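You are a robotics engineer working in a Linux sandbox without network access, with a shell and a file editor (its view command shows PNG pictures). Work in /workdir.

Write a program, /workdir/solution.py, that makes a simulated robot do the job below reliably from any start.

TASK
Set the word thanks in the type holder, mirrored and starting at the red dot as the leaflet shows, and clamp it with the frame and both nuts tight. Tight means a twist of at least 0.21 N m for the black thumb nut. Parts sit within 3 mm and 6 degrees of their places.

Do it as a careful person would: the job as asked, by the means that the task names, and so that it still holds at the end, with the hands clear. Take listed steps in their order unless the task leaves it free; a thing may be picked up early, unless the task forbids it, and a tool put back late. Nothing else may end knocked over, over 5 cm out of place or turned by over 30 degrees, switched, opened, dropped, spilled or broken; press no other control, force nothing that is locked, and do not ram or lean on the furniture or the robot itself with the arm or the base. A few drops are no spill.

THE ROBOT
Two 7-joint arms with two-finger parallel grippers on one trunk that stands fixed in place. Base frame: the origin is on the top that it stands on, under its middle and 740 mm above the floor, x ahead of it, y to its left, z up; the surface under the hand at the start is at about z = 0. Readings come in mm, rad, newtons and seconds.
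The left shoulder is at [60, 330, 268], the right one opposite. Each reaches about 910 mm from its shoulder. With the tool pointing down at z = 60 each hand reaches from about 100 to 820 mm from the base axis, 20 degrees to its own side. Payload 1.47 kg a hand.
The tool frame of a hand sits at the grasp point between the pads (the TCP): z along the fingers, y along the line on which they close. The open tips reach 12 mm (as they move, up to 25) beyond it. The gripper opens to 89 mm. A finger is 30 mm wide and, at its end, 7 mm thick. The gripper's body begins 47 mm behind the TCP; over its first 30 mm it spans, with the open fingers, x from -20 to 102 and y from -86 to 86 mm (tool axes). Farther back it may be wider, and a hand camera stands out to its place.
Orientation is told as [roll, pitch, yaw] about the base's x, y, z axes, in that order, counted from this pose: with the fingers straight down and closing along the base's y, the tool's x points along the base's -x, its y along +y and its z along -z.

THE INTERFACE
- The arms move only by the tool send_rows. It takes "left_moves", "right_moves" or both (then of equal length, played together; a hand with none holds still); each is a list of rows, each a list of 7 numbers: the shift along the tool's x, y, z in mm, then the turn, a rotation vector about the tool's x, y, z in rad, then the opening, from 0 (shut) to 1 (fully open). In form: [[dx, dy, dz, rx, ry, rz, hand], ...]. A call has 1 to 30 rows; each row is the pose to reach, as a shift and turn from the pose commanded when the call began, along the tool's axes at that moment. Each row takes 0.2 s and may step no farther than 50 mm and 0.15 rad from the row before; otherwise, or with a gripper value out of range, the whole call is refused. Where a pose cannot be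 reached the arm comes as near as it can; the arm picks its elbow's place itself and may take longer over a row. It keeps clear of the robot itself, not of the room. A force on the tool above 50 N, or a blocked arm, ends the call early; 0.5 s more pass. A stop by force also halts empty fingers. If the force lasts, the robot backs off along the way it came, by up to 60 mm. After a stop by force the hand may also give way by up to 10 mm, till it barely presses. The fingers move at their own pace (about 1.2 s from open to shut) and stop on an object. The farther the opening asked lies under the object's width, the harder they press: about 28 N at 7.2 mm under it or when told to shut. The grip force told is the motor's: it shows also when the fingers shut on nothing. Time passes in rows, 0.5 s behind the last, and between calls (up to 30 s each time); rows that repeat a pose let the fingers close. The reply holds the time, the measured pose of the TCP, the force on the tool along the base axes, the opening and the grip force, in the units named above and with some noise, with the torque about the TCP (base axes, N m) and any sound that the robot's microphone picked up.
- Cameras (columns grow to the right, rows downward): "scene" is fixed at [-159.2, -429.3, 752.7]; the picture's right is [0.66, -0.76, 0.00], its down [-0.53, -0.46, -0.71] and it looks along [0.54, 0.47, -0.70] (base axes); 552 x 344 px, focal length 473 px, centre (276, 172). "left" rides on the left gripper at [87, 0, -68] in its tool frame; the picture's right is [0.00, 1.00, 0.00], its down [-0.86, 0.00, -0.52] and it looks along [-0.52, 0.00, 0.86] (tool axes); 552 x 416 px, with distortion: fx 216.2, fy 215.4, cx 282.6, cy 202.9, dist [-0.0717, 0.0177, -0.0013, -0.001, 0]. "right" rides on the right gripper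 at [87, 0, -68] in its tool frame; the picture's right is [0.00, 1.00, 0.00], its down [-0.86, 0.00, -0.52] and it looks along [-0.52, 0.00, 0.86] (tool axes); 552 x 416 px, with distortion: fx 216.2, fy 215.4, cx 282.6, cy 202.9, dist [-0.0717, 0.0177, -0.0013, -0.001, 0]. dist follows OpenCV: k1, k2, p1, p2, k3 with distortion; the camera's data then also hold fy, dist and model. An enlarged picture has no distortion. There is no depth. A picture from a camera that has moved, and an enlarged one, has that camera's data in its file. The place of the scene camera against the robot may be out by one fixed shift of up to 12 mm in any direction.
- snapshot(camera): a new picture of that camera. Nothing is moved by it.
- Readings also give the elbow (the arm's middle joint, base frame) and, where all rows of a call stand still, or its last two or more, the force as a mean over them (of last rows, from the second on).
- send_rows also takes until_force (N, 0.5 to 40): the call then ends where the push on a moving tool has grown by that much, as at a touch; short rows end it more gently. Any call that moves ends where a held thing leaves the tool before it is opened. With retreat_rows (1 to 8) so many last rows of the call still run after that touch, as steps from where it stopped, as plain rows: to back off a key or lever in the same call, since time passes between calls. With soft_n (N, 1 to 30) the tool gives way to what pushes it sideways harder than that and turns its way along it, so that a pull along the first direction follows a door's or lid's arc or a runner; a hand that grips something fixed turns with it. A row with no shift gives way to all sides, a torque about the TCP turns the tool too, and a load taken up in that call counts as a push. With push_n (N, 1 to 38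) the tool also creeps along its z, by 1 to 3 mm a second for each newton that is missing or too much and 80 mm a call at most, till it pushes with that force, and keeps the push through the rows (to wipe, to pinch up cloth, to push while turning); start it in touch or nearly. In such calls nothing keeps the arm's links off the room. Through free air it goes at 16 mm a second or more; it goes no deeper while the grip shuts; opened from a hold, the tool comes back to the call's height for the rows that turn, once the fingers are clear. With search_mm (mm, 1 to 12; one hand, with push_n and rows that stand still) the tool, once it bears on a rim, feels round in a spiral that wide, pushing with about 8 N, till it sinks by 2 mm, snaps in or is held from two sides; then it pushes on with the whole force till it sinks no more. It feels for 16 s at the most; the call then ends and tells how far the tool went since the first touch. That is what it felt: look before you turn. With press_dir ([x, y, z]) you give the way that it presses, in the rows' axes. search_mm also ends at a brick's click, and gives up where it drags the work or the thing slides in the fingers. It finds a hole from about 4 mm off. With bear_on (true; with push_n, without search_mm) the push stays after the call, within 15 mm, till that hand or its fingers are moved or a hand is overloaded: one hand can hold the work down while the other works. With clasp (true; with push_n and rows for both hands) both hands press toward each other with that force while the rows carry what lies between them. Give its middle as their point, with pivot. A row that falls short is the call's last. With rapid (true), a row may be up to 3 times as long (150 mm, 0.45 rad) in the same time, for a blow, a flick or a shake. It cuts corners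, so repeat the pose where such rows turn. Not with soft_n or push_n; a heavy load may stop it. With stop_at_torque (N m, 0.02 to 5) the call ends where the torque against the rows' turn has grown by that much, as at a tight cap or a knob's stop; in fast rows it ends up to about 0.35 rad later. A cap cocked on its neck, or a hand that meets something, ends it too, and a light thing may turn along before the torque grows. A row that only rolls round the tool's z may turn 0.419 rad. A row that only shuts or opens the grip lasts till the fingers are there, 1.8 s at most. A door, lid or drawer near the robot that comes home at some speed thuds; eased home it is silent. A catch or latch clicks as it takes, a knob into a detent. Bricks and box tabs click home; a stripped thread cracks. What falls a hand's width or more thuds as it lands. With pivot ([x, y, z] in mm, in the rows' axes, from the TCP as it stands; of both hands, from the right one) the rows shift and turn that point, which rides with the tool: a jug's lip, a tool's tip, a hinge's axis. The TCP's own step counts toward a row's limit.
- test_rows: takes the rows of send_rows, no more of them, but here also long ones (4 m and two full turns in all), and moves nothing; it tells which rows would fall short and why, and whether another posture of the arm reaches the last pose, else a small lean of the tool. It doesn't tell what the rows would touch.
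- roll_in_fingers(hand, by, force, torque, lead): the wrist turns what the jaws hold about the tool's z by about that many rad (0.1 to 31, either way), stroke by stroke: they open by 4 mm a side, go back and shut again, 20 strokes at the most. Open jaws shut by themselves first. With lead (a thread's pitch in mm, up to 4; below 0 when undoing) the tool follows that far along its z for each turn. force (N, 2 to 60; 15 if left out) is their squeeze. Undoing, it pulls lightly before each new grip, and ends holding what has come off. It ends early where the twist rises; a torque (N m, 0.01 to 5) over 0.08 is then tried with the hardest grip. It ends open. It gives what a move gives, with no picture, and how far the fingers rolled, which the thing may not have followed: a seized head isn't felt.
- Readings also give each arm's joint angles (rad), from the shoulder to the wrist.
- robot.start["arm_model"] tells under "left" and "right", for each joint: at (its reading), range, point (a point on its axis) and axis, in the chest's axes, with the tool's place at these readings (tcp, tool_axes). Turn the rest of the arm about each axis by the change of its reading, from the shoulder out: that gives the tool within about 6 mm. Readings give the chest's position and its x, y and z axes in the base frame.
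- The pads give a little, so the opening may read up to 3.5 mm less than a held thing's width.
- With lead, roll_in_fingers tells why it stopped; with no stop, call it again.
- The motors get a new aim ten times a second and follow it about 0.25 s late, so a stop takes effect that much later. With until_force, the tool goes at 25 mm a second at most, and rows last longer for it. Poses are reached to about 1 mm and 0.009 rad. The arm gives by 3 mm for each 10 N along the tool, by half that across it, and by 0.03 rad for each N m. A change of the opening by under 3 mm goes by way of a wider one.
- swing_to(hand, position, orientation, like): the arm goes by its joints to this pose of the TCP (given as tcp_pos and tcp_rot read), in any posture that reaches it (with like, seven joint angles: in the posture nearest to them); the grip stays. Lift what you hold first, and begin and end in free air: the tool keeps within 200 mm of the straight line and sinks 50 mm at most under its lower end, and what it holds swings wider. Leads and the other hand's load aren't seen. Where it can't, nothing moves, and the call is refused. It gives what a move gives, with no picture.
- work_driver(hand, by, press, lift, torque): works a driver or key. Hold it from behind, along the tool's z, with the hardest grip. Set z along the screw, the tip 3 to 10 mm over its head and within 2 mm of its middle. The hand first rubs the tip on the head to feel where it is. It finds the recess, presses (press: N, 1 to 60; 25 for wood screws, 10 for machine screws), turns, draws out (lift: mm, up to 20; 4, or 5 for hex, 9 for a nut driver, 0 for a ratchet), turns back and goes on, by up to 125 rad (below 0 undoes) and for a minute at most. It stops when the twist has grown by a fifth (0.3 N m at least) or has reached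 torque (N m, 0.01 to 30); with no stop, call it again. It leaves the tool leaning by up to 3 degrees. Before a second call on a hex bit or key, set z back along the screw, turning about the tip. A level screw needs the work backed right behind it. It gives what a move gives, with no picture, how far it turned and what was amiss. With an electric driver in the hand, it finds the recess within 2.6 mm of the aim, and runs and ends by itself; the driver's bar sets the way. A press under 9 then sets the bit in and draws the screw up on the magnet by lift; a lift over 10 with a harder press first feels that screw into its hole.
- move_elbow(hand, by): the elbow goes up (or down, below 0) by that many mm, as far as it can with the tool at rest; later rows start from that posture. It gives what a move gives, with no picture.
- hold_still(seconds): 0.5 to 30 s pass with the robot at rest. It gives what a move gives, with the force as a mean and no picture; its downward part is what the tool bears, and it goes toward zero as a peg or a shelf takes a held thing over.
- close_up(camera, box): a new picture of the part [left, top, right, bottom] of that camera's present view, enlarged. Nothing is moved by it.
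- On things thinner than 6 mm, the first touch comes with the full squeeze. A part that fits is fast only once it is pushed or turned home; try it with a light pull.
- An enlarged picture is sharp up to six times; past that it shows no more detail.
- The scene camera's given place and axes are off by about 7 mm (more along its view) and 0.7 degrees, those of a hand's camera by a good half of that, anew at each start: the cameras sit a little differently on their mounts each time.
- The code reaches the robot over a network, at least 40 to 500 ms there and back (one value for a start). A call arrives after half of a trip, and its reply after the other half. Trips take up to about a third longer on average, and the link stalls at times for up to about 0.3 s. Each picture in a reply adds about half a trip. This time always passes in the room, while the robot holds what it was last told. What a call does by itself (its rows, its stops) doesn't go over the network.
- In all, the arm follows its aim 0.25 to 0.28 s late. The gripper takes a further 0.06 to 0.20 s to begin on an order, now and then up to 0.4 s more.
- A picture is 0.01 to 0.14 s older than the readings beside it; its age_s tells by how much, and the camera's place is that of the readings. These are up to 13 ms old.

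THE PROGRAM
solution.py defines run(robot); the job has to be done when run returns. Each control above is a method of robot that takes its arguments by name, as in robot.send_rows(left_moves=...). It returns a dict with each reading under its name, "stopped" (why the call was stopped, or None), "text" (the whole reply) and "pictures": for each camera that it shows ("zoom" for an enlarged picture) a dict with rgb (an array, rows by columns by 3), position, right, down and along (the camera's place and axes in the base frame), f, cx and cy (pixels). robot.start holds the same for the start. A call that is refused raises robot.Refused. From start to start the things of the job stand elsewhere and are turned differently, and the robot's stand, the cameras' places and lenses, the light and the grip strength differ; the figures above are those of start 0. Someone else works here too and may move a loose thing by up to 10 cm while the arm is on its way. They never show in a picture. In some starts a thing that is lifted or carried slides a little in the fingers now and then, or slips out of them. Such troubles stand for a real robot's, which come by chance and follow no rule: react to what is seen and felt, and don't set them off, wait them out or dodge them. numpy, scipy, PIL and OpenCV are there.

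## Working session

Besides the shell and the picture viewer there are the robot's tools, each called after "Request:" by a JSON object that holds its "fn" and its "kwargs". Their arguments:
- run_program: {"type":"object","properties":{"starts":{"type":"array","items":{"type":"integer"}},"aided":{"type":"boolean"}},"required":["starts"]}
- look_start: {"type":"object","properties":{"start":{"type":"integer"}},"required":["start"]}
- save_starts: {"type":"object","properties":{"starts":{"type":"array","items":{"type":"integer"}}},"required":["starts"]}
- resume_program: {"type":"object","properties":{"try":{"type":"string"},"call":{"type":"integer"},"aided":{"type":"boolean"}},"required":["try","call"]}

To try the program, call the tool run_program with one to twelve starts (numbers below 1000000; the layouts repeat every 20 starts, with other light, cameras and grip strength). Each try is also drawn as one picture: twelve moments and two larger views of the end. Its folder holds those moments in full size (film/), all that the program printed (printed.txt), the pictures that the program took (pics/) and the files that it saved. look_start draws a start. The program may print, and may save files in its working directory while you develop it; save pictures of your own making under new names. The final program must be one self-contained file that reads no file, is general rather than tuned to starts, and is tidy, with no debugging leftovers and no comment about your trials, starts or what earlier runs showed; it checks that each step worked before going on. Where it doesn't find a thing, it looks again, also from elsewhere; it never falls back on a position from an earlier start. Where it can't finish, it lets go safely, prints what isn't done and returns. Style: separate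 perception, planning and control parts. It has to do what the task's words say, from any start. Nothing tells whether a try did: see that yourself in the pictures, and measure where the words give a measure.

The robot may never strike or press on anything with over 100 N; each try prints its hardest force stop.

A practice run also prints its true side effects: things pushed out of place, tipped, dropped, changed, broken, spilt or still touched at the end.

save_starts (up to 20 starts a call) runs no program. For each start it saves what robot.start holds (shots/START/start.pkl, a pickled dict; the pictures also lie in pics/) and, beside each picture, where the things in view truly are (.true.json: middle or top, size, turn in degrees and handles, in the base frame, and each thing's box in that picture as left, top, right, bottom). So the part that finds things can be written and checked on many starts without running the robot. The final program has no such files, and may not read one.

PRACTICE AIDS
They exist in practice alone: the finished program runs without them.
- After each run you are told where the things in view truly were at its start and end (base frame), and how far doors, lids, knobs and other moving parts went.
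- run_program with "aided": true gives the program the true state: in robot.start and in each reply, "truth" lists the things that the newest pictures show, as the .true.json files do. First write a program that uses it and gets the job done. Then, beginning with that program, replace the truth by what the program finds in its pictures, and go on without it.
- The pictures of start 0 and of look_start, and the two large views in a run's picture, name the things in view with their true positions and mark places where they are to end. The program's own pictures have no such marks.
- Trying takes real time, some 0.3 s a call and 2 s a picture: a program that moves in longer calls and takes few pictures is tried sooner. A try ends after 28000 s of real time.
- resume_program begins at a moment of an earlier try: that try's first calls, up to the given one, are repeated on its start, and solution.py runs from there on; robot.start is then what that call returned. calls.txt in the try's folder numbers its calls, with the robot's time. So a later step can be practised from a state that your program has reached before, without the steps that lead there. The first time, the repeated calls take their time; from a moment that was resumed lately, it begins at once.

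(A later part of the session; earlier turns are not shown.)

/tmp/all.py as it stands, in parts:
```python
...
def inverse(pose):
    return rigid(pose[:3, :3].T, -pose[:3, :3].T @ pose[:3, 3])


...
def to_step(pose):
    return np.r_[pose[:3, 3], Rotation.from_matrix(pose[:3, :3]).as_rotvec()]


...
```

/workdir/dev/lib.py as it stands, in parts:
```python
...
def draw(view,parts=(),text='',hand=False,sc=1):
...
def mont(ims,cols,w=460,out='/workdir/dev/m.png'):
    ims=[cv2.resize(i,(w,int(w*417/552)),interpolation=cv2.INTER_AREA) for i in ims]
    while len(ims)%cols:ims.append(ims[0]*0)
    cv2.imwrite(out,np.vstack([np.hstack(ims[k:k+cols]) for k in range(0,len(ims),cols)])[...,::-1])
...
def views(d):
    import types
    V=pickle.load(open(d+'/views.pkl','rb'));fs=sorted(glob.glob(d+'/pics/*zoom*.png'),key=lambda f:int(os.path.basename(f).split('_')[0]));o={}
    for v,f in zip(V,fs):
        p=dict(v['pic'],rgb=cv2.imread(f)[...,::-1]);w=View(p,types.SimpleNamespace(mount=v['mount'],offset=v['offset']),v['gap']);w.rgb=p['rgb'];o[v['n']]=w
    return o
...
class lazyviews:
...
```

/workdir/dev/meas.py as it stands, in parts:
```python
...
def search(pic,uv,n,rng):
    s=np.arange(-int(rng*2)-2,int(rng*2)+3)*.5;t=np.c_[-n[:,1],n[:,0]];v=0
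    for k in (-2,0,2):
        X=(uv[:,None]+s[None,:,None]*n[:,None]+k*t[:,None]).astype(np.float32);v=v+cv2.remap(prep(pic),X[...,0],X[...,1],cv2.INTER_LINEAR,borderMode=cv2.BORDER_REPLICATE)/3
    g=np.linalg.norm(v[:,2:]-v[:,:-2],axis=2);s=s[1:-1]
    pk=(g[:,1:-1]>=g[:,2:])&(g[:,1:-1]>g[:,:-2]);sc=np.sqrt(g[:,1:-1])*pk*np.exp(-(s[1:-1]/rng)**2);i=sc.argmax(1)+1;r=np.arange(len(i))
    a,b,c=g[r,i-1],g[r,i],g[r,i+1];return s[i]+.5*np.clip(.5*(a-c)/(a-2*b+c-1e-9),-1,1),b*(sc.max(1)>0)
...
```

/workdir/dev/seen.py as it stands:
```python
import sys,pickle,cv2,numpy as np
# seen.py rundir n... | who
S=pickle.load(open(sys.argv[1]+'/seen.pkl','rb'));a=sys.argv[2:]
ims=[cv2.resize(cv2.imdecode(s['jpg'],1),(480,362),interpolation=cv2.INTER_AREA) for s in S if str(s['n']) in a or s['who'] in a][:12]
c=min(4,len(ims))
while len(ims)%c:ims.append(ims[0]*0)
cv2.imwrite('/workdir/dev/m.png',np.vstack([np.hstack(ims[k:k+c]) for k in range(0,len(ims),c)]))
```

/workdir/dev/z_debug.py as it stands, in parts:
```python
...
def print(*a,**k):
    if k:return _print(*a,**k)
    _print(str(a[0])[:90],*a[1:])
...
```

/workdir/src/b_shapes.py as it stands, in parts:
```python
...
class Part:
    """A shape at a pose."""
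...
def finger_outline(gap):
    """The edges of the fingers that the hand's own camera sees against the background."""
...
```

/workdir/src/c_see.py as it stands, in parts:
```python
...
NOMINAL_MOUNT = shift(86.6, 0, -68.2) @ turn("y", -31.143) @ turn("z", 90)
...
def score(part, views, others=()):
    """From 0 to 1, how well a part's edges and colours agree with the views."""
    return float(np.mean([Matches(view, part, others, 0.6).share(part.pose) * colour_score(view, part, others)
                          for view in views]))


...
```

View /workdir/runs/050_start4/film.png

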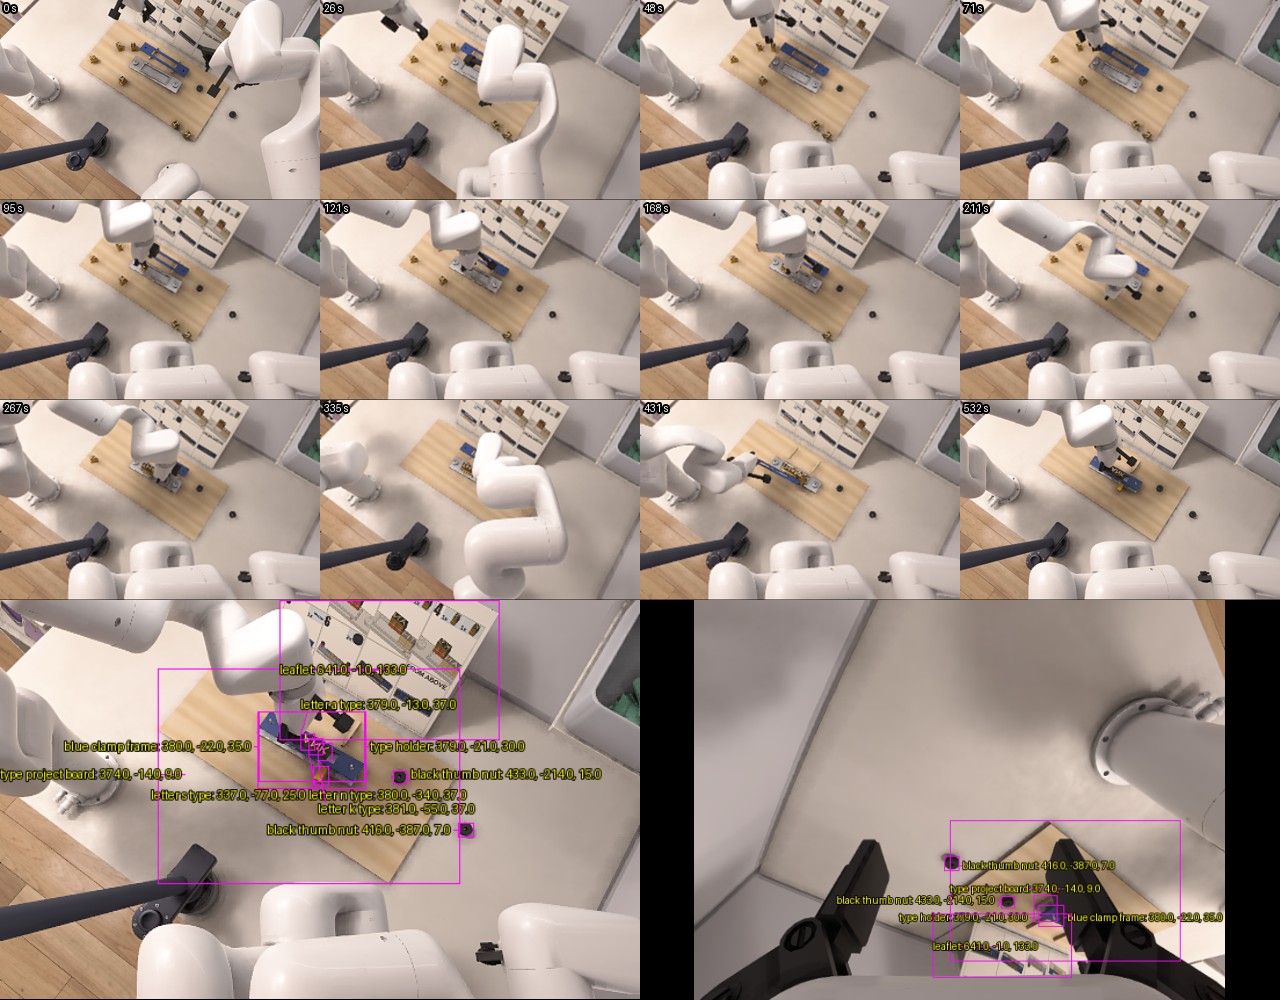

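```bash
cd /workdir; grep -n -E "SETBACK|TRUTH|SEE (measure|look_in)|PLAN" runs/049_start2/log.txt | cut -c1-190 | sed -n 20,110p; cat src/f_hand.py
```

```text
136:140   SEE measure holder 0.84 [ 1.2 -1.7 -0.   0.  -0.   0.2] tilt 0.0 cpu 0.1 ('err', array([-2.1,  0.7, -0.5]))
137:141   SEE look_in_seat letter T 0.16 [49.5  0.3 12.  -0.   0.  -0.8] tilt 0.0 cpu 0.0
138:142   SEE look_in_seat letter T 0.09 [51.9 -2.5 12.   0.  -0.  -0.2] tilt 0.0 cpu 0.0
148:151 PLAN letter T [443.  188.8  24.6] left cost 0.45 w 22.0 weak 0.00 tooltilt 0 None cpu 0.4
168:171   SEE measure_load letter T 0.94 [  8.7  -0.1  42.8   0.6  -0.1 180. ] tilt 0.4 cpu 0.5 ('err', array([-0.3,  2.1, -3. ]))
169:172   SEE measure holder 0.48 [ 2.7  2.1 -0.  -0.   0.  -0.4] tilt 0.0 cpu 0.1 ('err', array([-0.3, -2.2, -0.5]))
170:172 SETBACK the holder is no longer where it was
179:181   SEE measure_load letter T 0.95 [  8.6  -0.1  42.9   0.6  -0.1 180. ] tilt 0.4 cpu 0.5 ('err', array([-0.9,  1.8, -2.7]))
192:196   SEE measure holder 0.69 [-2.1  0.2 -0.  -0.   0.1 -0.2] tilt 0.1 cpu 0.1 ('err', array([-1.7,  2.7, -0.5]))
193:197   SEE measure holder 0.70 [ 2.1  2.3 -0.1 -0.  -0.1 -0.1] tilt 0.1 cpu 0.1 ('err', array([ 0.1, -1.5, -0.6]))
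194:198   SEE look_in_seat letter T 0.22 [52.3 -2.6 12.   0.   0.   1.4] tilt 0.0 cpu 0.0
195:199   SEE look_in_seat letter T 0.06 [55.4  2.8 12.   0.   0.   0.1] tilt 0.0 cpu 0.0
205:208 PLAN letter T [441.2 189.2  24.7] left cost 0.51 w 22.0 weak 0.00 tooltilt 0 None cpu 0.4
225:228   SEE measure_load letter T 0.88 [-11.5   0.1  43.5   0.    0.7   0. ] tilt 0.7 cpu 0.5 ('err', array([-0.2, -2.4, -2.3]))
226:229   SEE measure holder 0.67 [ 2.2 -0.4  0.   0.   0.1 -0.4] tilt 0.1 cpu 0.1 ('err', array([-0.5, -3.7, -0.6]))
235:238 TRUTH letter t type [341. -76.  37.] yaw -95.0 tilt 0
239:241   SEE look_in_seat letter T 0.91 [49.2  0.2 12.   0.  -0.  -0.2] tilt 0.0 cpu 0.0 ('err', array([-0.7, -0.7, -0.1]))
240:241 PLAN letter H [ 256.2 -187.8   24.9] right cost 1.40 w 22.0 weak 0.30 tooltilt 12 None cpu 0.4
261:262   SEE measure_load letter H 0.95 [  14.     0.1   41.6  -18.8   -0.1 -179. ] tilt 12.0 cpu 0.6 ('err', array([ 0.1,  0.8, -0.2]))
262:263   SEE measure holder 0.69 [-0.8  0.  -0.   0.   0.   0.1] tilt 0.0 cpu 0.1 ('err', array([-0.4, -2.9,  0.9]))
275:276 TRUTH letter h type [343. -56.  37.] yaw -95.0 tilt 0
279:279   SEE look_in_seat letter H 0.95 [29.   0.4 12.   0.  -0.   0.2] tilt 0.0 cpu 0.0 ('err', array([-0.6,  0.2, -0.1]))
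280:279 PLAN letter A [259.2 212.6  24.6] right cost 1.10 w 22.0 weak 0.00 tooltilt 0 None cpu 0.5
296:295   SEE measure_load letter A 0.95 [-8.7  0.1 41.2  0.  -0.2 -0. ] tilt 0.2 cpu 0.5 ('err', array([-0.2, -0.5, -0.2]))
297:296   SEE measure holder 0.78 [-3.6  0.   0.  -0.  -0.   0.1] tilt 0.0 cpu 0.1 ('err', array([-0.1,  0.8,  0.9]))
306:305 TRUTH letter a type [344. -30.  37.] yaw -95.0 tilt 0
310:308   SEE look_in_seat letter A 0.97 [ 7.   0.  12.  -0.   0.   0.4] tilt 0.0 cpu 0.0 ('err', array([ 0.4, -0.2, -0.1]))
311:308 PLAN letter N [ 233.2 -286.9   24.8] left cost 1.44 w 22.0 weak 0.30 tooltilt 12 None cpu 0.7
333:330   SEE measure_load letter N 0.94 [  -4.8   -0.1   47.3  -18.8   -0.  -179. ] tilt 12.0 cpu 0.7 ('err', array([ 0.1, -2.2, -1.1]))
334:331   SEE measure holder 0.75 [ 2.9 -0.5 -0.  -0.  -0.  -0. ] tilt 0.0 cpu 0.1 ('err', array([-0.8, -2. ,  0.9]))
343:340 TRUTH letter n type [346. -10.  37.] yaw 85.0 tilt 0
347:343   SEE look_in_seat letter N 0.95 [-15.   -0.1  12.    0.    0.    0. ] tilt 0.0 cpu 0.0 ('err', array([-0.6, -1.1, -0.1]))
348:343 PLAN letter K [390.5 262.2  24.9] left cost 0.54 w 22.0 weak 0.00 tooltilt 0 None cpu 0.4
364:359   SEE measure_load letter K 0.94 [  7.9  -0.   42.8  -0.3  -0.2 180. ] tilt 0.2 cpu 0.6 ('err', array([-0.3,  2.5, -2.4]))
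365:360   SEE measure holder 0.63 [-1.3  0.6  0.   0.   0.  -0.5] tilt 0.0 cpu 0.1 ('err', array([-0.1,  0.2,  0.9]))
379:374   SEE measure_load letter K 0.96 [  7.8  -0.   42.9  -0.4  -0.2 180. ] tilt 0.3 cpu 0.6 ('err', array([ 0.7,  2.1, -1.8]))
380:375   SEE measure holder 0.67 [ 1.2  0.2 -0.  -0.  -0.   0.7] tilt 0.0 cpu 0.1 ('err', array([ 0. , -1. ,  0.9]))
396:391   SEE measure_load letter K 0.96 [  7.8  -0.   42.9  -0.3  -0.3 180. ] tilt 0.2 cpu 0.6 ('err', array([-0.2,  2.4, -1.7]))
397:392   SEE measure holder 0.68 [ 0.6 -0.2 -0.   0.  -0.   0.1] tilt 0.0 cpu 0.1 ('err', array([-0.2, -1.5,  0.9]))
413:408   SEE measure_load letter K 0.96 [  7.8  -0.1  42.9  -0.4  -0.3 180. ] tilt 0.3 cpu 0.5 ('err', array([ 0.4,  2.1, -2.6]))
414:409   SEE measure holder 0.68 [ 0.6  0.   0.1 -0.   0.  -0.8] tilt 0.0 cpu 0.1 ('err', array([-0.2, -1.1,  1. ]))
419:414 TRUTH letter a type [344. -35.  37.] yaw -95.0 tilt 0
429:422 SETBACK the letter K does not go into the holder
435:428   SEE measure_load letter K 0.97 [  7.8  -0.1  43.   -0.2  -0.3 180. ] tilt 0.3 cpu 0.5 ('err', array([-1.1,  2. , -2.3]))
439:432 TRUTH letter k type [422. 210.  25.] yaw -60.0 tilt 0
450:444   SEE measure holder 0.77 [-0.9 -1.5  0.1 -0.  -0.1  0.6] tilt 0.1 cpu 0.1 ('err', array([-1.6, -0.1,  1. ]))
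451:445   SEE measure holder 0.66 [ 0.4  1.  -0.   0.   0.   0.7] tilt 0.0 cpu 0.1 ('err', array([ 0.7, -1.7,  0.9]))
452:446   SEE look_in_seat letter K 0.06 [-30.8  -0.4  12.   -0.   -0.   -0.1] tilt 0.0 cpu 0.0
453:447   SEE look_in_seat letter K 0.15 [-30.6   3.2  12.    0.   -0.    0.2] tilt 0.0 cpu 0.0
459:452 PLAN letter K [420.8 210.4  24.8] left cost 0.49 w 22.0 weak 0.00 tooltilt 0 None cpu 0.3
476:469   SEE measure_load letter K 0.96 [  8.2  -0.   42.6  -0.2  -0.1 180. ] tilt 0.1 cpu 0.6 ('err', array([ 0.1,  1.9, -2.4]))
477:470   SEE measure holder 0.68 [ 1.3  1.1 -0.1  0.   0.   0.2] tilt 0.0 cpu 0.1 ('err', array([-0.6, -1.5,  0.9]))
495:488   SEE measure_load letter K 0.96 [  8.1  -0.   42.6  -0.2  -0.1 180. ] tilt 0.2 cpu 0.6 ('err', array([-0.4,  1.4, -2.3]))
496:489   SEE measure holder 0.68 [ 1.   0.  -0.  -0.   0.   0.1] tilt 0.0 cpu 0.1 ('err', array([-0.7, -1.5,  0.9]))
507:500 TRUTH letter t type [340. -81.  37.] yaw -95.0 tilt 0
510:502 TRUTH letter n type [345. -15.  37.] yaw 86.0 tilt 0
511:502 TRUTH letter k type [347.   5.  37.] yaw -94.0 tilt 0
515:505   SEE look_in_seat letter K 0.90 [-34.6   0.4  12.    0.   -0.   -0.1] tilt 0.0 cpu 0.0 ('err', array([ 0.5,  1. , -0.1]))
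516:505 PLAN letter S [352.5 327.3  16.7] left cost 0.78 w 22.0 weak 0.00 tooltilt 0 None cpu 0.8
533:522   SEE measure_load letter S 0.86 [-11.3  -0.   44.8  -0.    1.5   0. ] tilt 1.5 cpu 0.5 ('err', array([-0.5, -1.4, -1.6]))
534:523   SEE measure holder 0.75 [ 0.4 -0.3  0.1 -0.  -0.  -0.4] tilt 0.0 cpu 0.1 ('err', array([-1. , -0.9,  1.1]))
543:532 TRUTH letter s type [349.  24.  37.] yaw -95.0 tilt 0
547:535   SEE look_in_seat letter S 0.95 [-52.7   0.   12.   -0.   -0.   -0.4] tilt 0.0 cpu 0.0 ('err', array([-0.4, -0.4,  0. ]))
548:535 PLAN frame [456.6 -10.2  20.5] right cost 0.83 w 44.0 weak 0.30 tooltilt 0 None cpu 0.2
564:550 SETBACK inject frame [-7.1 19.4 70.5]
565:551 TRUTH blue clamp frame [365. -24.  41.] yaw -94.0 tilt 65
569:553 SETBACK the frame has slipped out of the fingers
577:563   SEE measure holder 0.62 [-2.2  0.4 -0.1  0.   0.   0.2] tilt 0.0 cpu 0.1 ('err', array([-0.3,  1.2,  1. ]))
578:564   SEE measure holder 0.41 [ 0.6 -1.1 -0.1  0.   0.   1.4] tilt 0.0 cpu 0.1 ('err', array([-2.1, -1.4,  1. ]))
579:565   SEE look_in_seat frame 0.08 [-0.  -2.6 24.1 -0.   0.   0.2] tilt 0.0 cpu 0.2
580:566   SEE look_in_seat frame 0.14 [ 2.9 -0.9 24.  -0.   0.  -0.6] tilt 0.0 cpu 0.2
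586:571 PLAN frame [364.5 -22.2  45. ] right cost 1.89 w 5.0 weak 0.12 tooltilt 25 (array([ 341.8, -226.9,   22.1]), 40) cpu 10.9
594:578 PLAN frame [361.3 -22.1  50.1] left cost 2.01 w 5.0 weak 0.00 tooltilt 26 (array([422.3, 210.2,  22.1]), 40) cpu 13.3
610:593 PLAN frame [361.9 -23.7  47. ] right cost 1.89 w 5.0 weak 0.12 tooltilt 23 (array([ 341.8, -226.9,   22.1]), 40) cpu 9.9
623:605 PLAN frame [356.   -3.6  64.2] left cost 2.36 w 11.0 weak 0.33 tooltilt 59 (array([422. , 211.2,  13.7]), 15) cpu 6.0
638:619 PLAN frame [365.5 -24.8  42.3] right cost 1.89 w 5.0 weak 0.16 tooltilt 26 (array([ 341.8, -226.9,   22.1]), 40) cpu 14.9
653:633 PLAN frame [362.8 -25.4  46.4] left cost 2.01 w 5.0 weak 0.11 tooltilt 26 (array([422.3, 210.2,  22.1]), 40) cpu 16.4
669:648 PLAN frame [361.  -24.6  51.2] right cost 3.14 w 11.0 weak 0.80 tooltilt 52 (array([ 342.1, -227.9,   13.7]), 15) cpu 7.3
687:665 PLAN frame [364.7 -22.7  41.1] right cost 1.87 w 5.0 weak 0.18 tooltilt 26 (array([ 341.8, -226.9,   22.1]), 40) cpu 13.5
694:671 PLAN frame [365.5 -27.3  39.5] right cost 1.91 w 5.0 weak 0.15 tooltilt 24 (array([ 341.8, -226.9,   22.1]), 40) cpu 8.5
698:674 PLAN frame [362.9 -26.8  45.6] right cost 1.91 w 5.0 weak 0.06 tooltilt 26 (array([ 341.8, -226.9,   22.1]), 40) cpu 11.7
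702:677 PLAN frame [363.6 -21.8  45.5] left cost 2.01 w 5.0 weak 0.11 tooltilt 27 (array([422.3, 210.2,  22.1]), 40) cpu 15.4
717:691 PLAN frame [361.8 -31.6  48. ] right cost 1.89 w 5.0 weak 0.12 tooltilt 27 (array([ 341.8, -226.9,   22.1]), 40) cpu 14.1
731:704 PLAN frame [356.9  -9.9  58.1] left cost 2.36 w 11.0 weak 0.43 tooltilt 50 (array([422. , 211.2,  13.7]), 15) cpu 7.0
746:718 PLAN frame [365.6 -23.8  41.7] right cost 1.89 w 5.0 weak 0.16 tooltilt 26 (array([ 341.8, -226.9,   22.1]), 40) cpu 12.9
762:733 SETBACK the frame could not be taken
774:747   SEE measure holder 0.62 [ 1.4  0.2 -0.  -0.   0.   0.1] tilt 0.1 cpu 0.1 ('err', array([-0.2, -0.2,  1. ]))
775:748   SEE measure holder 0.69 [ 1.8 -1.7 -0.  -0.   0.1  0.2] tilt 0.1 cpu 0.1 ('err', array([-2.2, -0.5,  1. ]))
776:749   SEE look_in_seat frame 0.00 [-3.9  0.7 24.  -0.  -0.   0.3] tilt 0.0 cpu 0.3
777:750   SEE look_in_seat frame 0.00 [ 0.8 -2.8 24.  -0.   0.   0.3] tilt 0.0 cpu 0.3
781:753 PLAN frame [368.9 -30.3  27.4] right cost 1.90 w 5.0 weak 0.73 tooltilt 24 (array([ 341.8, -226.9,   22.1]), 40) cpu 8.3


# ======================================================================================
# Control: one hand
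# ======================================================================================

def paced(poses, stride):
    """The way along poses, without the first, in steps of a stride (mm and degrees) at most."""
    way = []
    for start, end in zip(poses, poses[1:]):
        steps = int(max(np.array(apart(start, end)) / (stride, min(8, stride)))) + 1
        way += [between(start, end, (step + 1) / steps) for step in range(steps)]
    return way


class Hand:
    """Moves one arm by rows, keeps track of its commanded pose and takes its pictures."""

    MOST_ROWS = 30

    def __init__(self, robot, side):
        start = robot.start
        self.robot, self.side, self.reading = robot, side, start
        self.arm = Arm(start["arm_model"][side], rigid(np.transpose(start["chest axes"]), start["chest position"]))
        self.sign = float(np.sign(self.arm.shoulder[1]))
        self.camera = Camera(start["pictures"][side])
        self.aim, self.opening, self.settled = self.pose, self.gap, False
        self.load = None  # the held part, in the tool's frame
        self.source = None  # the pose at which that part was taken

    def value(self, name):
        return self.reading[f"{self.side}_{name}"]

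    @property
    def pose(self):
        return rigid(Rotation.from_euler("xyz", self.value("tcp_rot")).as_matrix(), self.value("tcp_pos")) @ DOWN

    @property
    def gap(self):
        return self.value("finger_gap")

    @property
    def joints(self):
        return np.array(self.value("joint angles"))

    @property
    def touching(self):
        return length(np.array(self.value("force"))) > 7

    @property
    def bodies(self):
        """The hand and its load, in the tool's frame."""
        return [Part(hand_shape(round(self.gap)), np.eye(4))] + [self.load] * bool(self.load)

    @property
    def grip(self):
        return Grip(inverse(self.load.pose), self.gap)

    def note(self, reply, aim):
        """Takes in the reply to a move; tells why the move ended early, or None."""
        self.reading, self.settled = reply, False
        short = "out of reach" in reply["text"] and not near(self.pose, aim, 2, 1)
        reason = reply["stopped"] or ("out of reach" if short else None)
        self.aim = self.pose if reason else aim
        if self.load and (self.gap < max(1, self.opening + 3) or "left the tool" in reply["text"]):
            lost, self.load = self.load, None
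            raise Setback(f"the {lost.shape.name} has slipped out of the fingers")
        return reason

    def insist(self, reason):
        if reason:
            raise Setback(f"the {self.side} hand's move ended early ({reason})")

    def send(self, poses, **options):
        """Plays one row for each pose; tells why that ended early, or None."""
        share = float(np.clip(self.opening / FULL_GAP, 0, 1))
        for first in range(0, len(poses), self.MOST_ROWS):
            batch = poses[first:first + self.MOST_ROWS]
            rows = [[*to_step(inverse(self.aim) @ pose).tolist(), share] for pose in batch]
            reason = self.note(self.robot.send_rows(**{f"{self.side}_moves": rows}, **options), batch[-1])
            if reason:
                return reason
        return None

    def swing(self, goal, joints):
        """Goes by the joints to a pose, in the given posture."""
        orientation = Rotation.from_matrix((goal @ DOWN)[:3, :3]).as_euler("xyz")
        self.insist(self.note(self.robot.swing_to(hand=self.side, position=goal[:3, 3].tolist(),
                                                  orientation=orientation.tolist(), like=joints.tolist()), goal))

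    def right_elbow(self):
        """Rows let the elbow wander sideways, where it may meet the room. Short swings bring it back."""
        with suppress(self.robot.Refused):
            for joints in self.arm.righting(self.aim, self.joints):
                self.swing(self.aim, joints)

    def follow(self, poses, stride):
        """Goes along poses in short legs, and back over a leg on which the arm has come to touch something."""
        way, was_clear = [self.aim, *paced([self.aim, *poses], stride)], False
        for first in range(0, len(way) - 1, 8):
            leg = way[first:first + 9]
            reason = self.send(leg[1:])
            clear = "leant on" not in self.reading["text"]
            if was_clear and not clear:
                self.move(leg[0], stride)
                reason = "the arm touched something"
            self.insist(reason)
            self.right_elbow()
            was_clear = clear

    def move(self, goal, stride=30.0):
        if not near(self.aim, goal, 0.05, 0.05):
            self.insist(self.send(paced([self.aim, goal], stride)))

    def feel(self, goal, force, stride=2.0):
        """Moves gently toward a goal; tells whether a touch ended that early."""
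        return self.send(paced([self.aim, goal], stride), until_force=force) is not None

    def press(self, poses, force, normal, **options):
        """Plays rows while pressing on a surface with the given normal."""
        self.send(poses, push_n=force, press_dir=(-normal @ self.aim[:3, :3]).tolist(), **options)
        self.aim = self.pose

    def screw(self, axis, degrees, torque, stride):
        """Turns the tool down a thread that points along an axis; tells whether the twist has reached the torque."""
        inward = -axis @ self.aim[:3, :3]
        goal = self.aim @ rigid(spin(np.radians(degrees) * inward), THREAD_PITCH * degrees / 360 * inward)
        preload = min(0.0, float(axis @ self.value("wrist_torque")))
        reason = self.send(paced([self.aim, goal], stride), stop_at_torque=torque - preload)
        if reason and "torque" not in reason:
            self.insist(reason)
        return bool(reason)

    def trim(self, goal, tolerance=0.4, lever=30.0):
        """Corrects the command until the measured pose is the goal, or something is in the way."""
        for _ in range(5):
            self.rest()
            error = to_step(inverse(self.pose) @ goal)
            if self.touching or max(length(error[:2]), abs(error[2]) / 2, lever * abs(error[5])) < tolerance:
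                break
            self.move(self.aim @ from_step(0.8 * error))

    def set_gap(self, gap):
        if abs(self.opening - gap) > 2.5:
            self.opening = gap
            self.send([self.aim])

    def rest(self):
        if not self.settled:
            self.note(self.robot.hold_still(seconds=0.5), self.aim)
            self.settled = True

    def view(self, box):
        reply = self.robot.close_up(camera=self.side, box=box)
        view = View(reply["pictures"]["zoom"], self.camera, self.gap)
        self.camera.compare(view.reported_tool, self.pose)
        return view

    def look(self, points, margin):
        """An enlarged picture round the points."""
        self.rest()
        return self.view(self.camera.box(self.pose, points, margin))

    def overview(self):
        self.rest()
        return self.view([0, 0, *map(int, self.camera.size)])
```

```bash
cd /workdir; grep -n -E "SETBACK|TRUTH|SEE (measure|look_in|find_h|<gen)|PLAN" runs/049_start2/log.txt | cut -c1-190 | sed -n 1,20p; cd dev; python3 seen.py ../runs/049_start2 $(grep "SEE measure holder" ../runs/049_start2/log.txt | head -8 | cut -d' ' -f1) 172 229 360 171
```

```text
1:1 TRUTH black thumb nut [ 397. -320.   11.] yaw -2.0 tilt 27
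20:26   SEE <genexpr> holder 0.71 [343.9 -19.5   8.   -0.    0.   85.1] tilt 0.0 cpu 0.1 ('err', array([-1.1,  4.5, -0.5]))
21:26   SEE <genexpr> holder 0.68 [346.4 -23.4   8.    0.   -0.   85.3] tilt 0.0 cpu 0.1 ('err', array([ 1.4,  0.6, -0.5]))
22:27   SEE look_in_seat letter T 0.18 [49.4  2.4 12.  -0.  -0.   1.1] tilt 0.0 cpu 0.0
23:28   SEE look_in_seat letter T 0.04 [55.1  2.3 12.  -0.   0.   0.2] tilt 0.0 cpu 0.0
33:37 PLAN letter T [407.6 142.5  24.9] left cost 0.42 w 22.0 weak 0.00 tooltilt 0 None cpu 0.6
53:57   SEE measure_load letter T 0.88 [   7.    -0.1   50.4    8.4   -0.1 -179.8] tilt 5.3 cpu 0.4 ('err', array([-0.2,  2.8, -2.8]))
54:58   SEE measure holder 0.47 [ 7.   1.4 -0.   0.   0.  -0.4] tilt 0.0 cpu 0.1 ('err', array([-0.4, -2.6, -0.5]))
55:58 SETBACK the holder is no longer where it was
64:67   SEE measure_load letter T 0.89 [  6.3  -0.1  54.2 -11.4   0.1 179.6] tilt 7.2 cpu 0.5 ('err', array([-0.9,  2. , -2.5]))
68:71 TRUTH letter t type [442. 190.  25.] yaw -60.0 tilt 0
78:82   SEE measure holder 0.73 [ 2.2  1.2 -0.   0.   0.  -0.1] tilt 0.0 cpu 0.1 ('err', array([-0.1,  2.2, -0.5]))
79:83   SEE measure holder 0.73 [ 2.7  1.1 -0.  -0.   0.  -0.1] tilt 0.0 cpu 0.1 ('err', array([-0.3,  1.7, -0.5]))
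80:84   SEE look_in_seat letter T 0.00 [54.2 -2.  12.   0.   0.   0. ] tilt 0.0 cpu 0.0
81:85   SEE look_in_seat letter T 0.12 [52.5  2.3 12.  -0.  -0.   0.6] tilt 0.0 cpu 0.0
91:94 PLAN letter T [442.1 191.3  24.9] left cost 0.39 w 22.0 weak 0.00 tooltilt 0 None cpu 0.3
111:114   SEE measure_load letter T 0.93 [  9.1  -0.1  43.1   1.1  -0.  180. ] tilt 0.7 cpu 0.5 ('err', array([ 0.6,  2.9, -2.9]))
112:115   SEE measure holder 0.46 [5.3 1.3 0.1 0.  0.  0.2] tilt 0.0 cpu 0.1 ('err', array([ 0.6, -3.6, -0.4]))
113:115 SETBACK the holder is no longer where it was
122:124   SEE measure_load letter T 0.95 [  9.1  -0.1  43.1   1.   -0.  180. ] tilt 0.6 cpu 0.5 ('err', array([-1.5,  1.5, -2.6]))
```

View /workdir/dev/m.png

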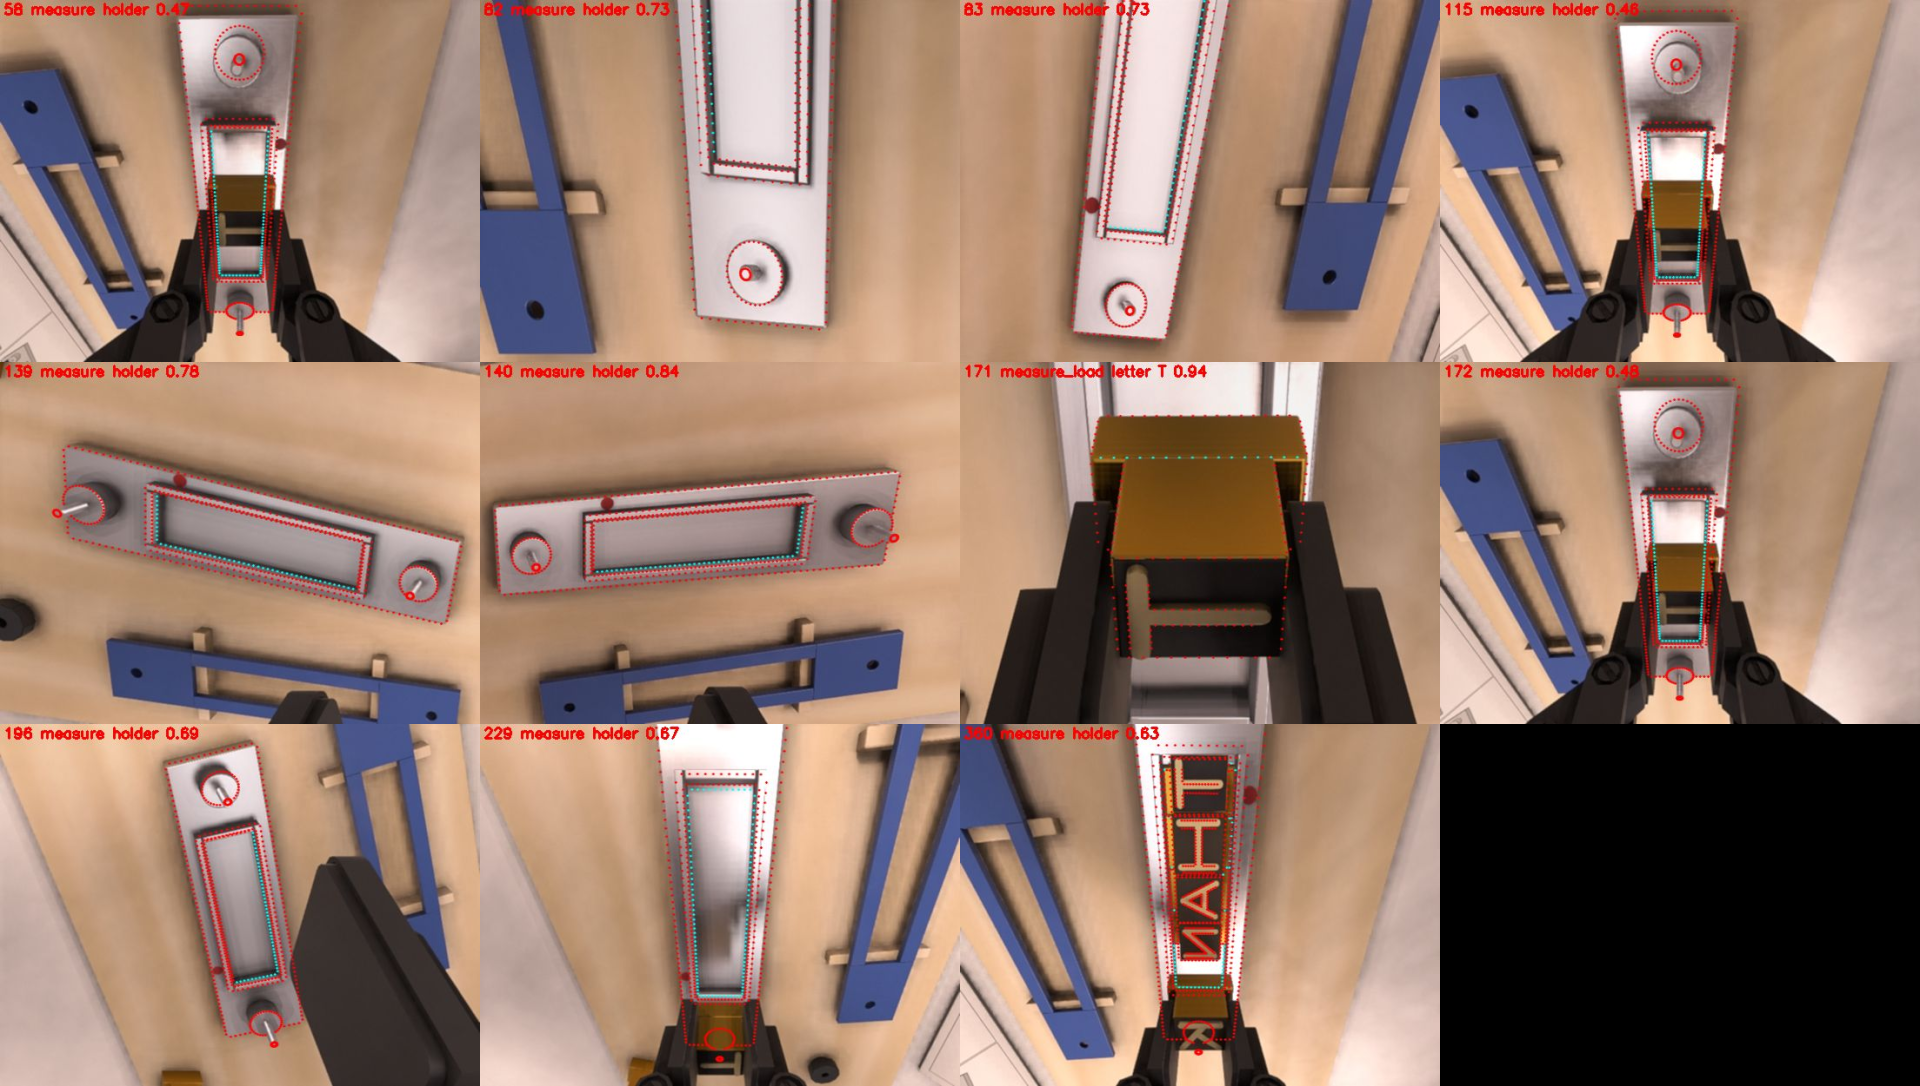

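```bash
cd /workdir/dev; cat t_cal.py; cat > t_cal2.py <<'E'
from lib import *
import re
for d in sorted(glob.glob('../runs/0[234]*')):
    if not os.path.exists(d+'/log.txt') or not os.path.exists(d+'/views.pkl'):continue
    side='l';E={'l':[],'r':[]}
    for l in open(d+'/log.txt'):
        m=re.match(r'\d+ \d+ \S+ ([lr]) ',l)
        if m:side=m[1]
        if 'measure_load letter' in l and 'err' in l:E[side].append([float(x) for x in re.search(r"array\(\[(.*?)\]",l.split('err')[1])[1].split(',')])
    if sum(map(len,E.values()))>3:print(d[8:],*[(k,round(np.median(np.array(v)[:,2]),1)) for k,v in E.items() if v],end='; ')
E
python3 t_cal2.py
cat > t_cal3.py <<'E'
from lib import *
V=lazyviews('049_start2');ns=sorted(V.E);ims=[]
for k,n in enumerate(ns[:4]):
    v=V[n];v.camera.mount=V.E[ns[4+k//2]]['mount'];p=Part(finger_outline(v.gap),v.tool)
    print(n,v.gap,to_step(inverse(NOMINAL_MOUNT)@v.camera.mount)*[1,1,1,57,57,57],score(p,[v]));ims.append(draw(v,[p],str(n),sc=2))
mont(ims,2,900)
E
python3 t_cal3.py
```

```text
exec(open('dev/lib.py').read())
import time
for d in DATA:
    L=load(d);t=[t for t in L['truth'] if 'holder' in t['name']][0]
    res={}
    for s in('left','right'):
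        fv=[e['view'] for e in L['log'] if e['tag']=='fingers' and e['h']==s]
        t0=time.time();calibrate(fv);m1=to_step(inverse(NOMINAL_MOUNT)@fv[0].camera.mount)*[1,1,1,1e3,1e3,1e3]
        sc=[Matches(v,Part(finger_outline(v.gap),v.tool),(),.6).share(v.tool) for v in fv]
        hv=[e['view'] for e in L['log'] if e['tag']=='holder' and e['h']==s]
        g=Part(HOLDER,shift(*t['centre'])@turn('z',t['yaw'])@shift(z=-21.5))
        one=[fit(g,[v],(3,2,2,1.2,1.2,.7,.4)) for v in hv]
        h=fit(one[0],hv,(2,1.2,.7,.4,.4),finger_views=fv);m2=to_step(inverse(NOMINAL_MOUNT)@fv[0].camera.mount)*[1,1,1,1e3,1e3,1e3]
        two=[fit(h,[v]) for v in hv];res[s]=h
        print(d[-7:],s[0],m1.round(1),np.array(sc),m2.round(1),'%.2f'%score(h,hv),(one[0].middle-one[1].middle).round(1),(two[0].middle-two[1].middle).round(1))
    print('   L-R',(res['left'].middle-res['right'].middle),np.round(apart(res['left'].pose,res['right'].pose)[1],2),res['left'].pose[2,3].round(2),round(tilt(res['left'].pose),2))
020_start17 ('l', np.float64(0.7)); 020_start2 ('l', np.float64(0.2)) ('r', np.float64(0.8)); 020_start5 ('l', np.float64(0.0)); 020_start7 ('l', np.float64(0.5)); 020_start9 ('l', np.float64(0.2)) ('r', np.float64(0.6)); 021_start23 ('l', np.float64(1.0)) ('r', np.float64(0.6)); 021_start25 ('l', np.float64(0.5)); 021_start26 ('l', np.float64(0.0)) ('r', np.float64(-0.4)); 021_start27 ('l', np.float64(-0.1)) ('r', np.float64(0.2)); 021_start30 ('l', np.float64(0.4)) ('r', np.float64(0.6)); 021_start33 ('l', np.float64(0.4)) ('r', np.float64(0.7)); 021_start35 ('l', np.float64(-0.4)) ('r', np.float64(0.6)); 021_start36 ('l', np.float64(1.2)) ('r', np.float64(0.5)); 025_start43 ('l', np.float64(0.4)) ('r', np.float64(0.7)); 025_start45 ('l', np.float64(0.2)) ('r', np.float64(0.6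)); 025_start46 ('l', np.float64(0.5)); 025_start47 ('l', np.float64(0.5)) ('r', np.float64(0.4)); 025_start50 ('l', np.float64(0.6)); 025_start52 ('l', np.float64(0.3)) ('r', np.float64(0.8)); 025_start53 ('l', np.float64(0.2)) ('r', np.float64(0.3)); 025_start54 ('l', np.float64(-0.5)); 025_start55 ('l', np.float64(0.4)) ('r', np.float64(1.2)); 025_start56 ('l', np.float64(1.0)) ('r', np.float64(0.0)); 025_start58 ('l', np.float64(0.4)) ('r', np.float64(-0.0)); 025_start59 ('l', np.float64(-0.2)) ('r', np.float64(-0.5)); 031_start53 ('l', np.float64(1.0)) ('r', np.float64(0.2)); 031_start98 ('l', np.float64(0.5)) ('r', np.float64(0.2)); 032_start45 ('l', np.float64(0.0)) ('r', np.float64(0.8)); 032_start60 ('l', np.float64(0.4)) ('r', np.float64(0.4)); 032_start61 ('l', np.float64(0.4)) ('r', np.float64(0.8)); 032_start63 ('l', np.float64(-1.3)) ('r', np.float64(-0.1)); 032_start64 ('l', np.float64(-0.3)) ('r', np.float64(-0.2)); 032_start66 ('l', np.float64(0.6)) ('r', np.float64(0.2)); 032_start68 ('l', np.float64(0.4)) ('r', np.float64(0.5)); 032_start69 ('l', np.float64(0.4)) ('r', np.float64(0.8)); 032_start71 ('l', np.float64(-0.4)) ('r', np.float64(-1.2)); 032_start72 ('l', np.float64(0.6)) ('r', np.float64(0.8)); 032_start77 ('l', np.float64(0.3)) ('r', np.float64(0.2)); 033_start82 ('l', np.float64(0.4)) ('r', np.float64(0.9)); 033_start85 ('l', np.float64(-0.1)) ('r', np.float64(-1.3)); 034_start87 ('l', np.float64(0.6)) ('r', np.float64(0.0)); 034_start99 ('l', np.float64(0.1)) ('r', np.float64(0.4)); 035_start60 ('l', np.float64(-0.8)) ('r', np.float64(0.1)); 035_start61 ('l', np.float64(0.0)) ('r', np.float64(-0.2)); 035_start62 ('l', np.float64(0.3)) ('r', np.float64(0.2)); 035_start63 ('l', np.float64(0.0)) ('r', np.float64(-0.2)); 035_start68 ('l', np.float64(0.7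)) ('r', np.float64(0.6)); 035_start69 ('l', np.float64(0.3)) ('r', np.float64(1.0)); 035_start71 ('l', np.float64(0.5)) ('r', np.float64(0.4)); 035_start77 ('l', np.float64(0.4)) ('r', np.float64(-0.5)); 036_start62 ('l', np.float64(0.1)) ('r', np.float64(1.0)); 036_start80 ('l', np.float64(0.1)) ('r', np.float64(1.2)); 036_start81 ('l', np.float64(0.2)) ('r', np.float64(0.2)); 036_start84 ('l', np.float64(0.4)) ('r', np.float64(0.4)); 036_start88 ('l', np.float64(-0.0)) ('r', np.float64(-0.3)); 036_start89 ('l', np.float64(0.2)) ('r', np.float64(0.0)); 036_start90 ('l', np.float64(0.6)); 036_start96 ('l', np.float64(0.6)) ('r', np.float64(0.6)); 049_start0 ('l', np.float64(0.4)) ('r', np.float64(-0.1)); 049_start1 ('l', np.float64(0.4)) ('r', np.float64(0.8)); 049_start10 ('l', np.float64(0.3)); 049_start12 ('l', np.float64(0.4)) ('r', np.float64(0.0)); 049_start13 ('l', np.float64(0.2)) ('r', np.float64(0.4)); 049_start17 ('l', np.float64(0.6)) ('r', np.float64(0.2)); 049_start2 ('l', np.float64(-2.4)) ('r', np.float64(-0.2)); 049_start3 ('l', np.float64(0.2)) ('r', np.float64(0.8)); 049_start4 ('l', np.float64(0.3)) ('r', np.float64(0.6)); 049_start5 ('l', np.float64(-0.4)) ('r', np.float64(0.5)); 049_start8 ('l', np.float64(0.1)) ('r', np.float64(0.6)); 049_start9 ('l', np.float64(-0.2)) ('r', np.float64(-0.5)); 9 21.5 [ 0.18  1.76  2.57  0.13 -0.28  0.07] 0.8298328136197839
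12 88.6 [ 0.18  1.76  2.57  0.13 -0.28  0.07] 0.17071476325976154
15 21.9 [ 0.76  0.27  2.3  -0.24 -0.24 -0.16] 0.9751317958101917
18 88.3 [ 0.76  0.27  2.3  -0.24 -0.24 -0.16] 0.9673390400204667
```

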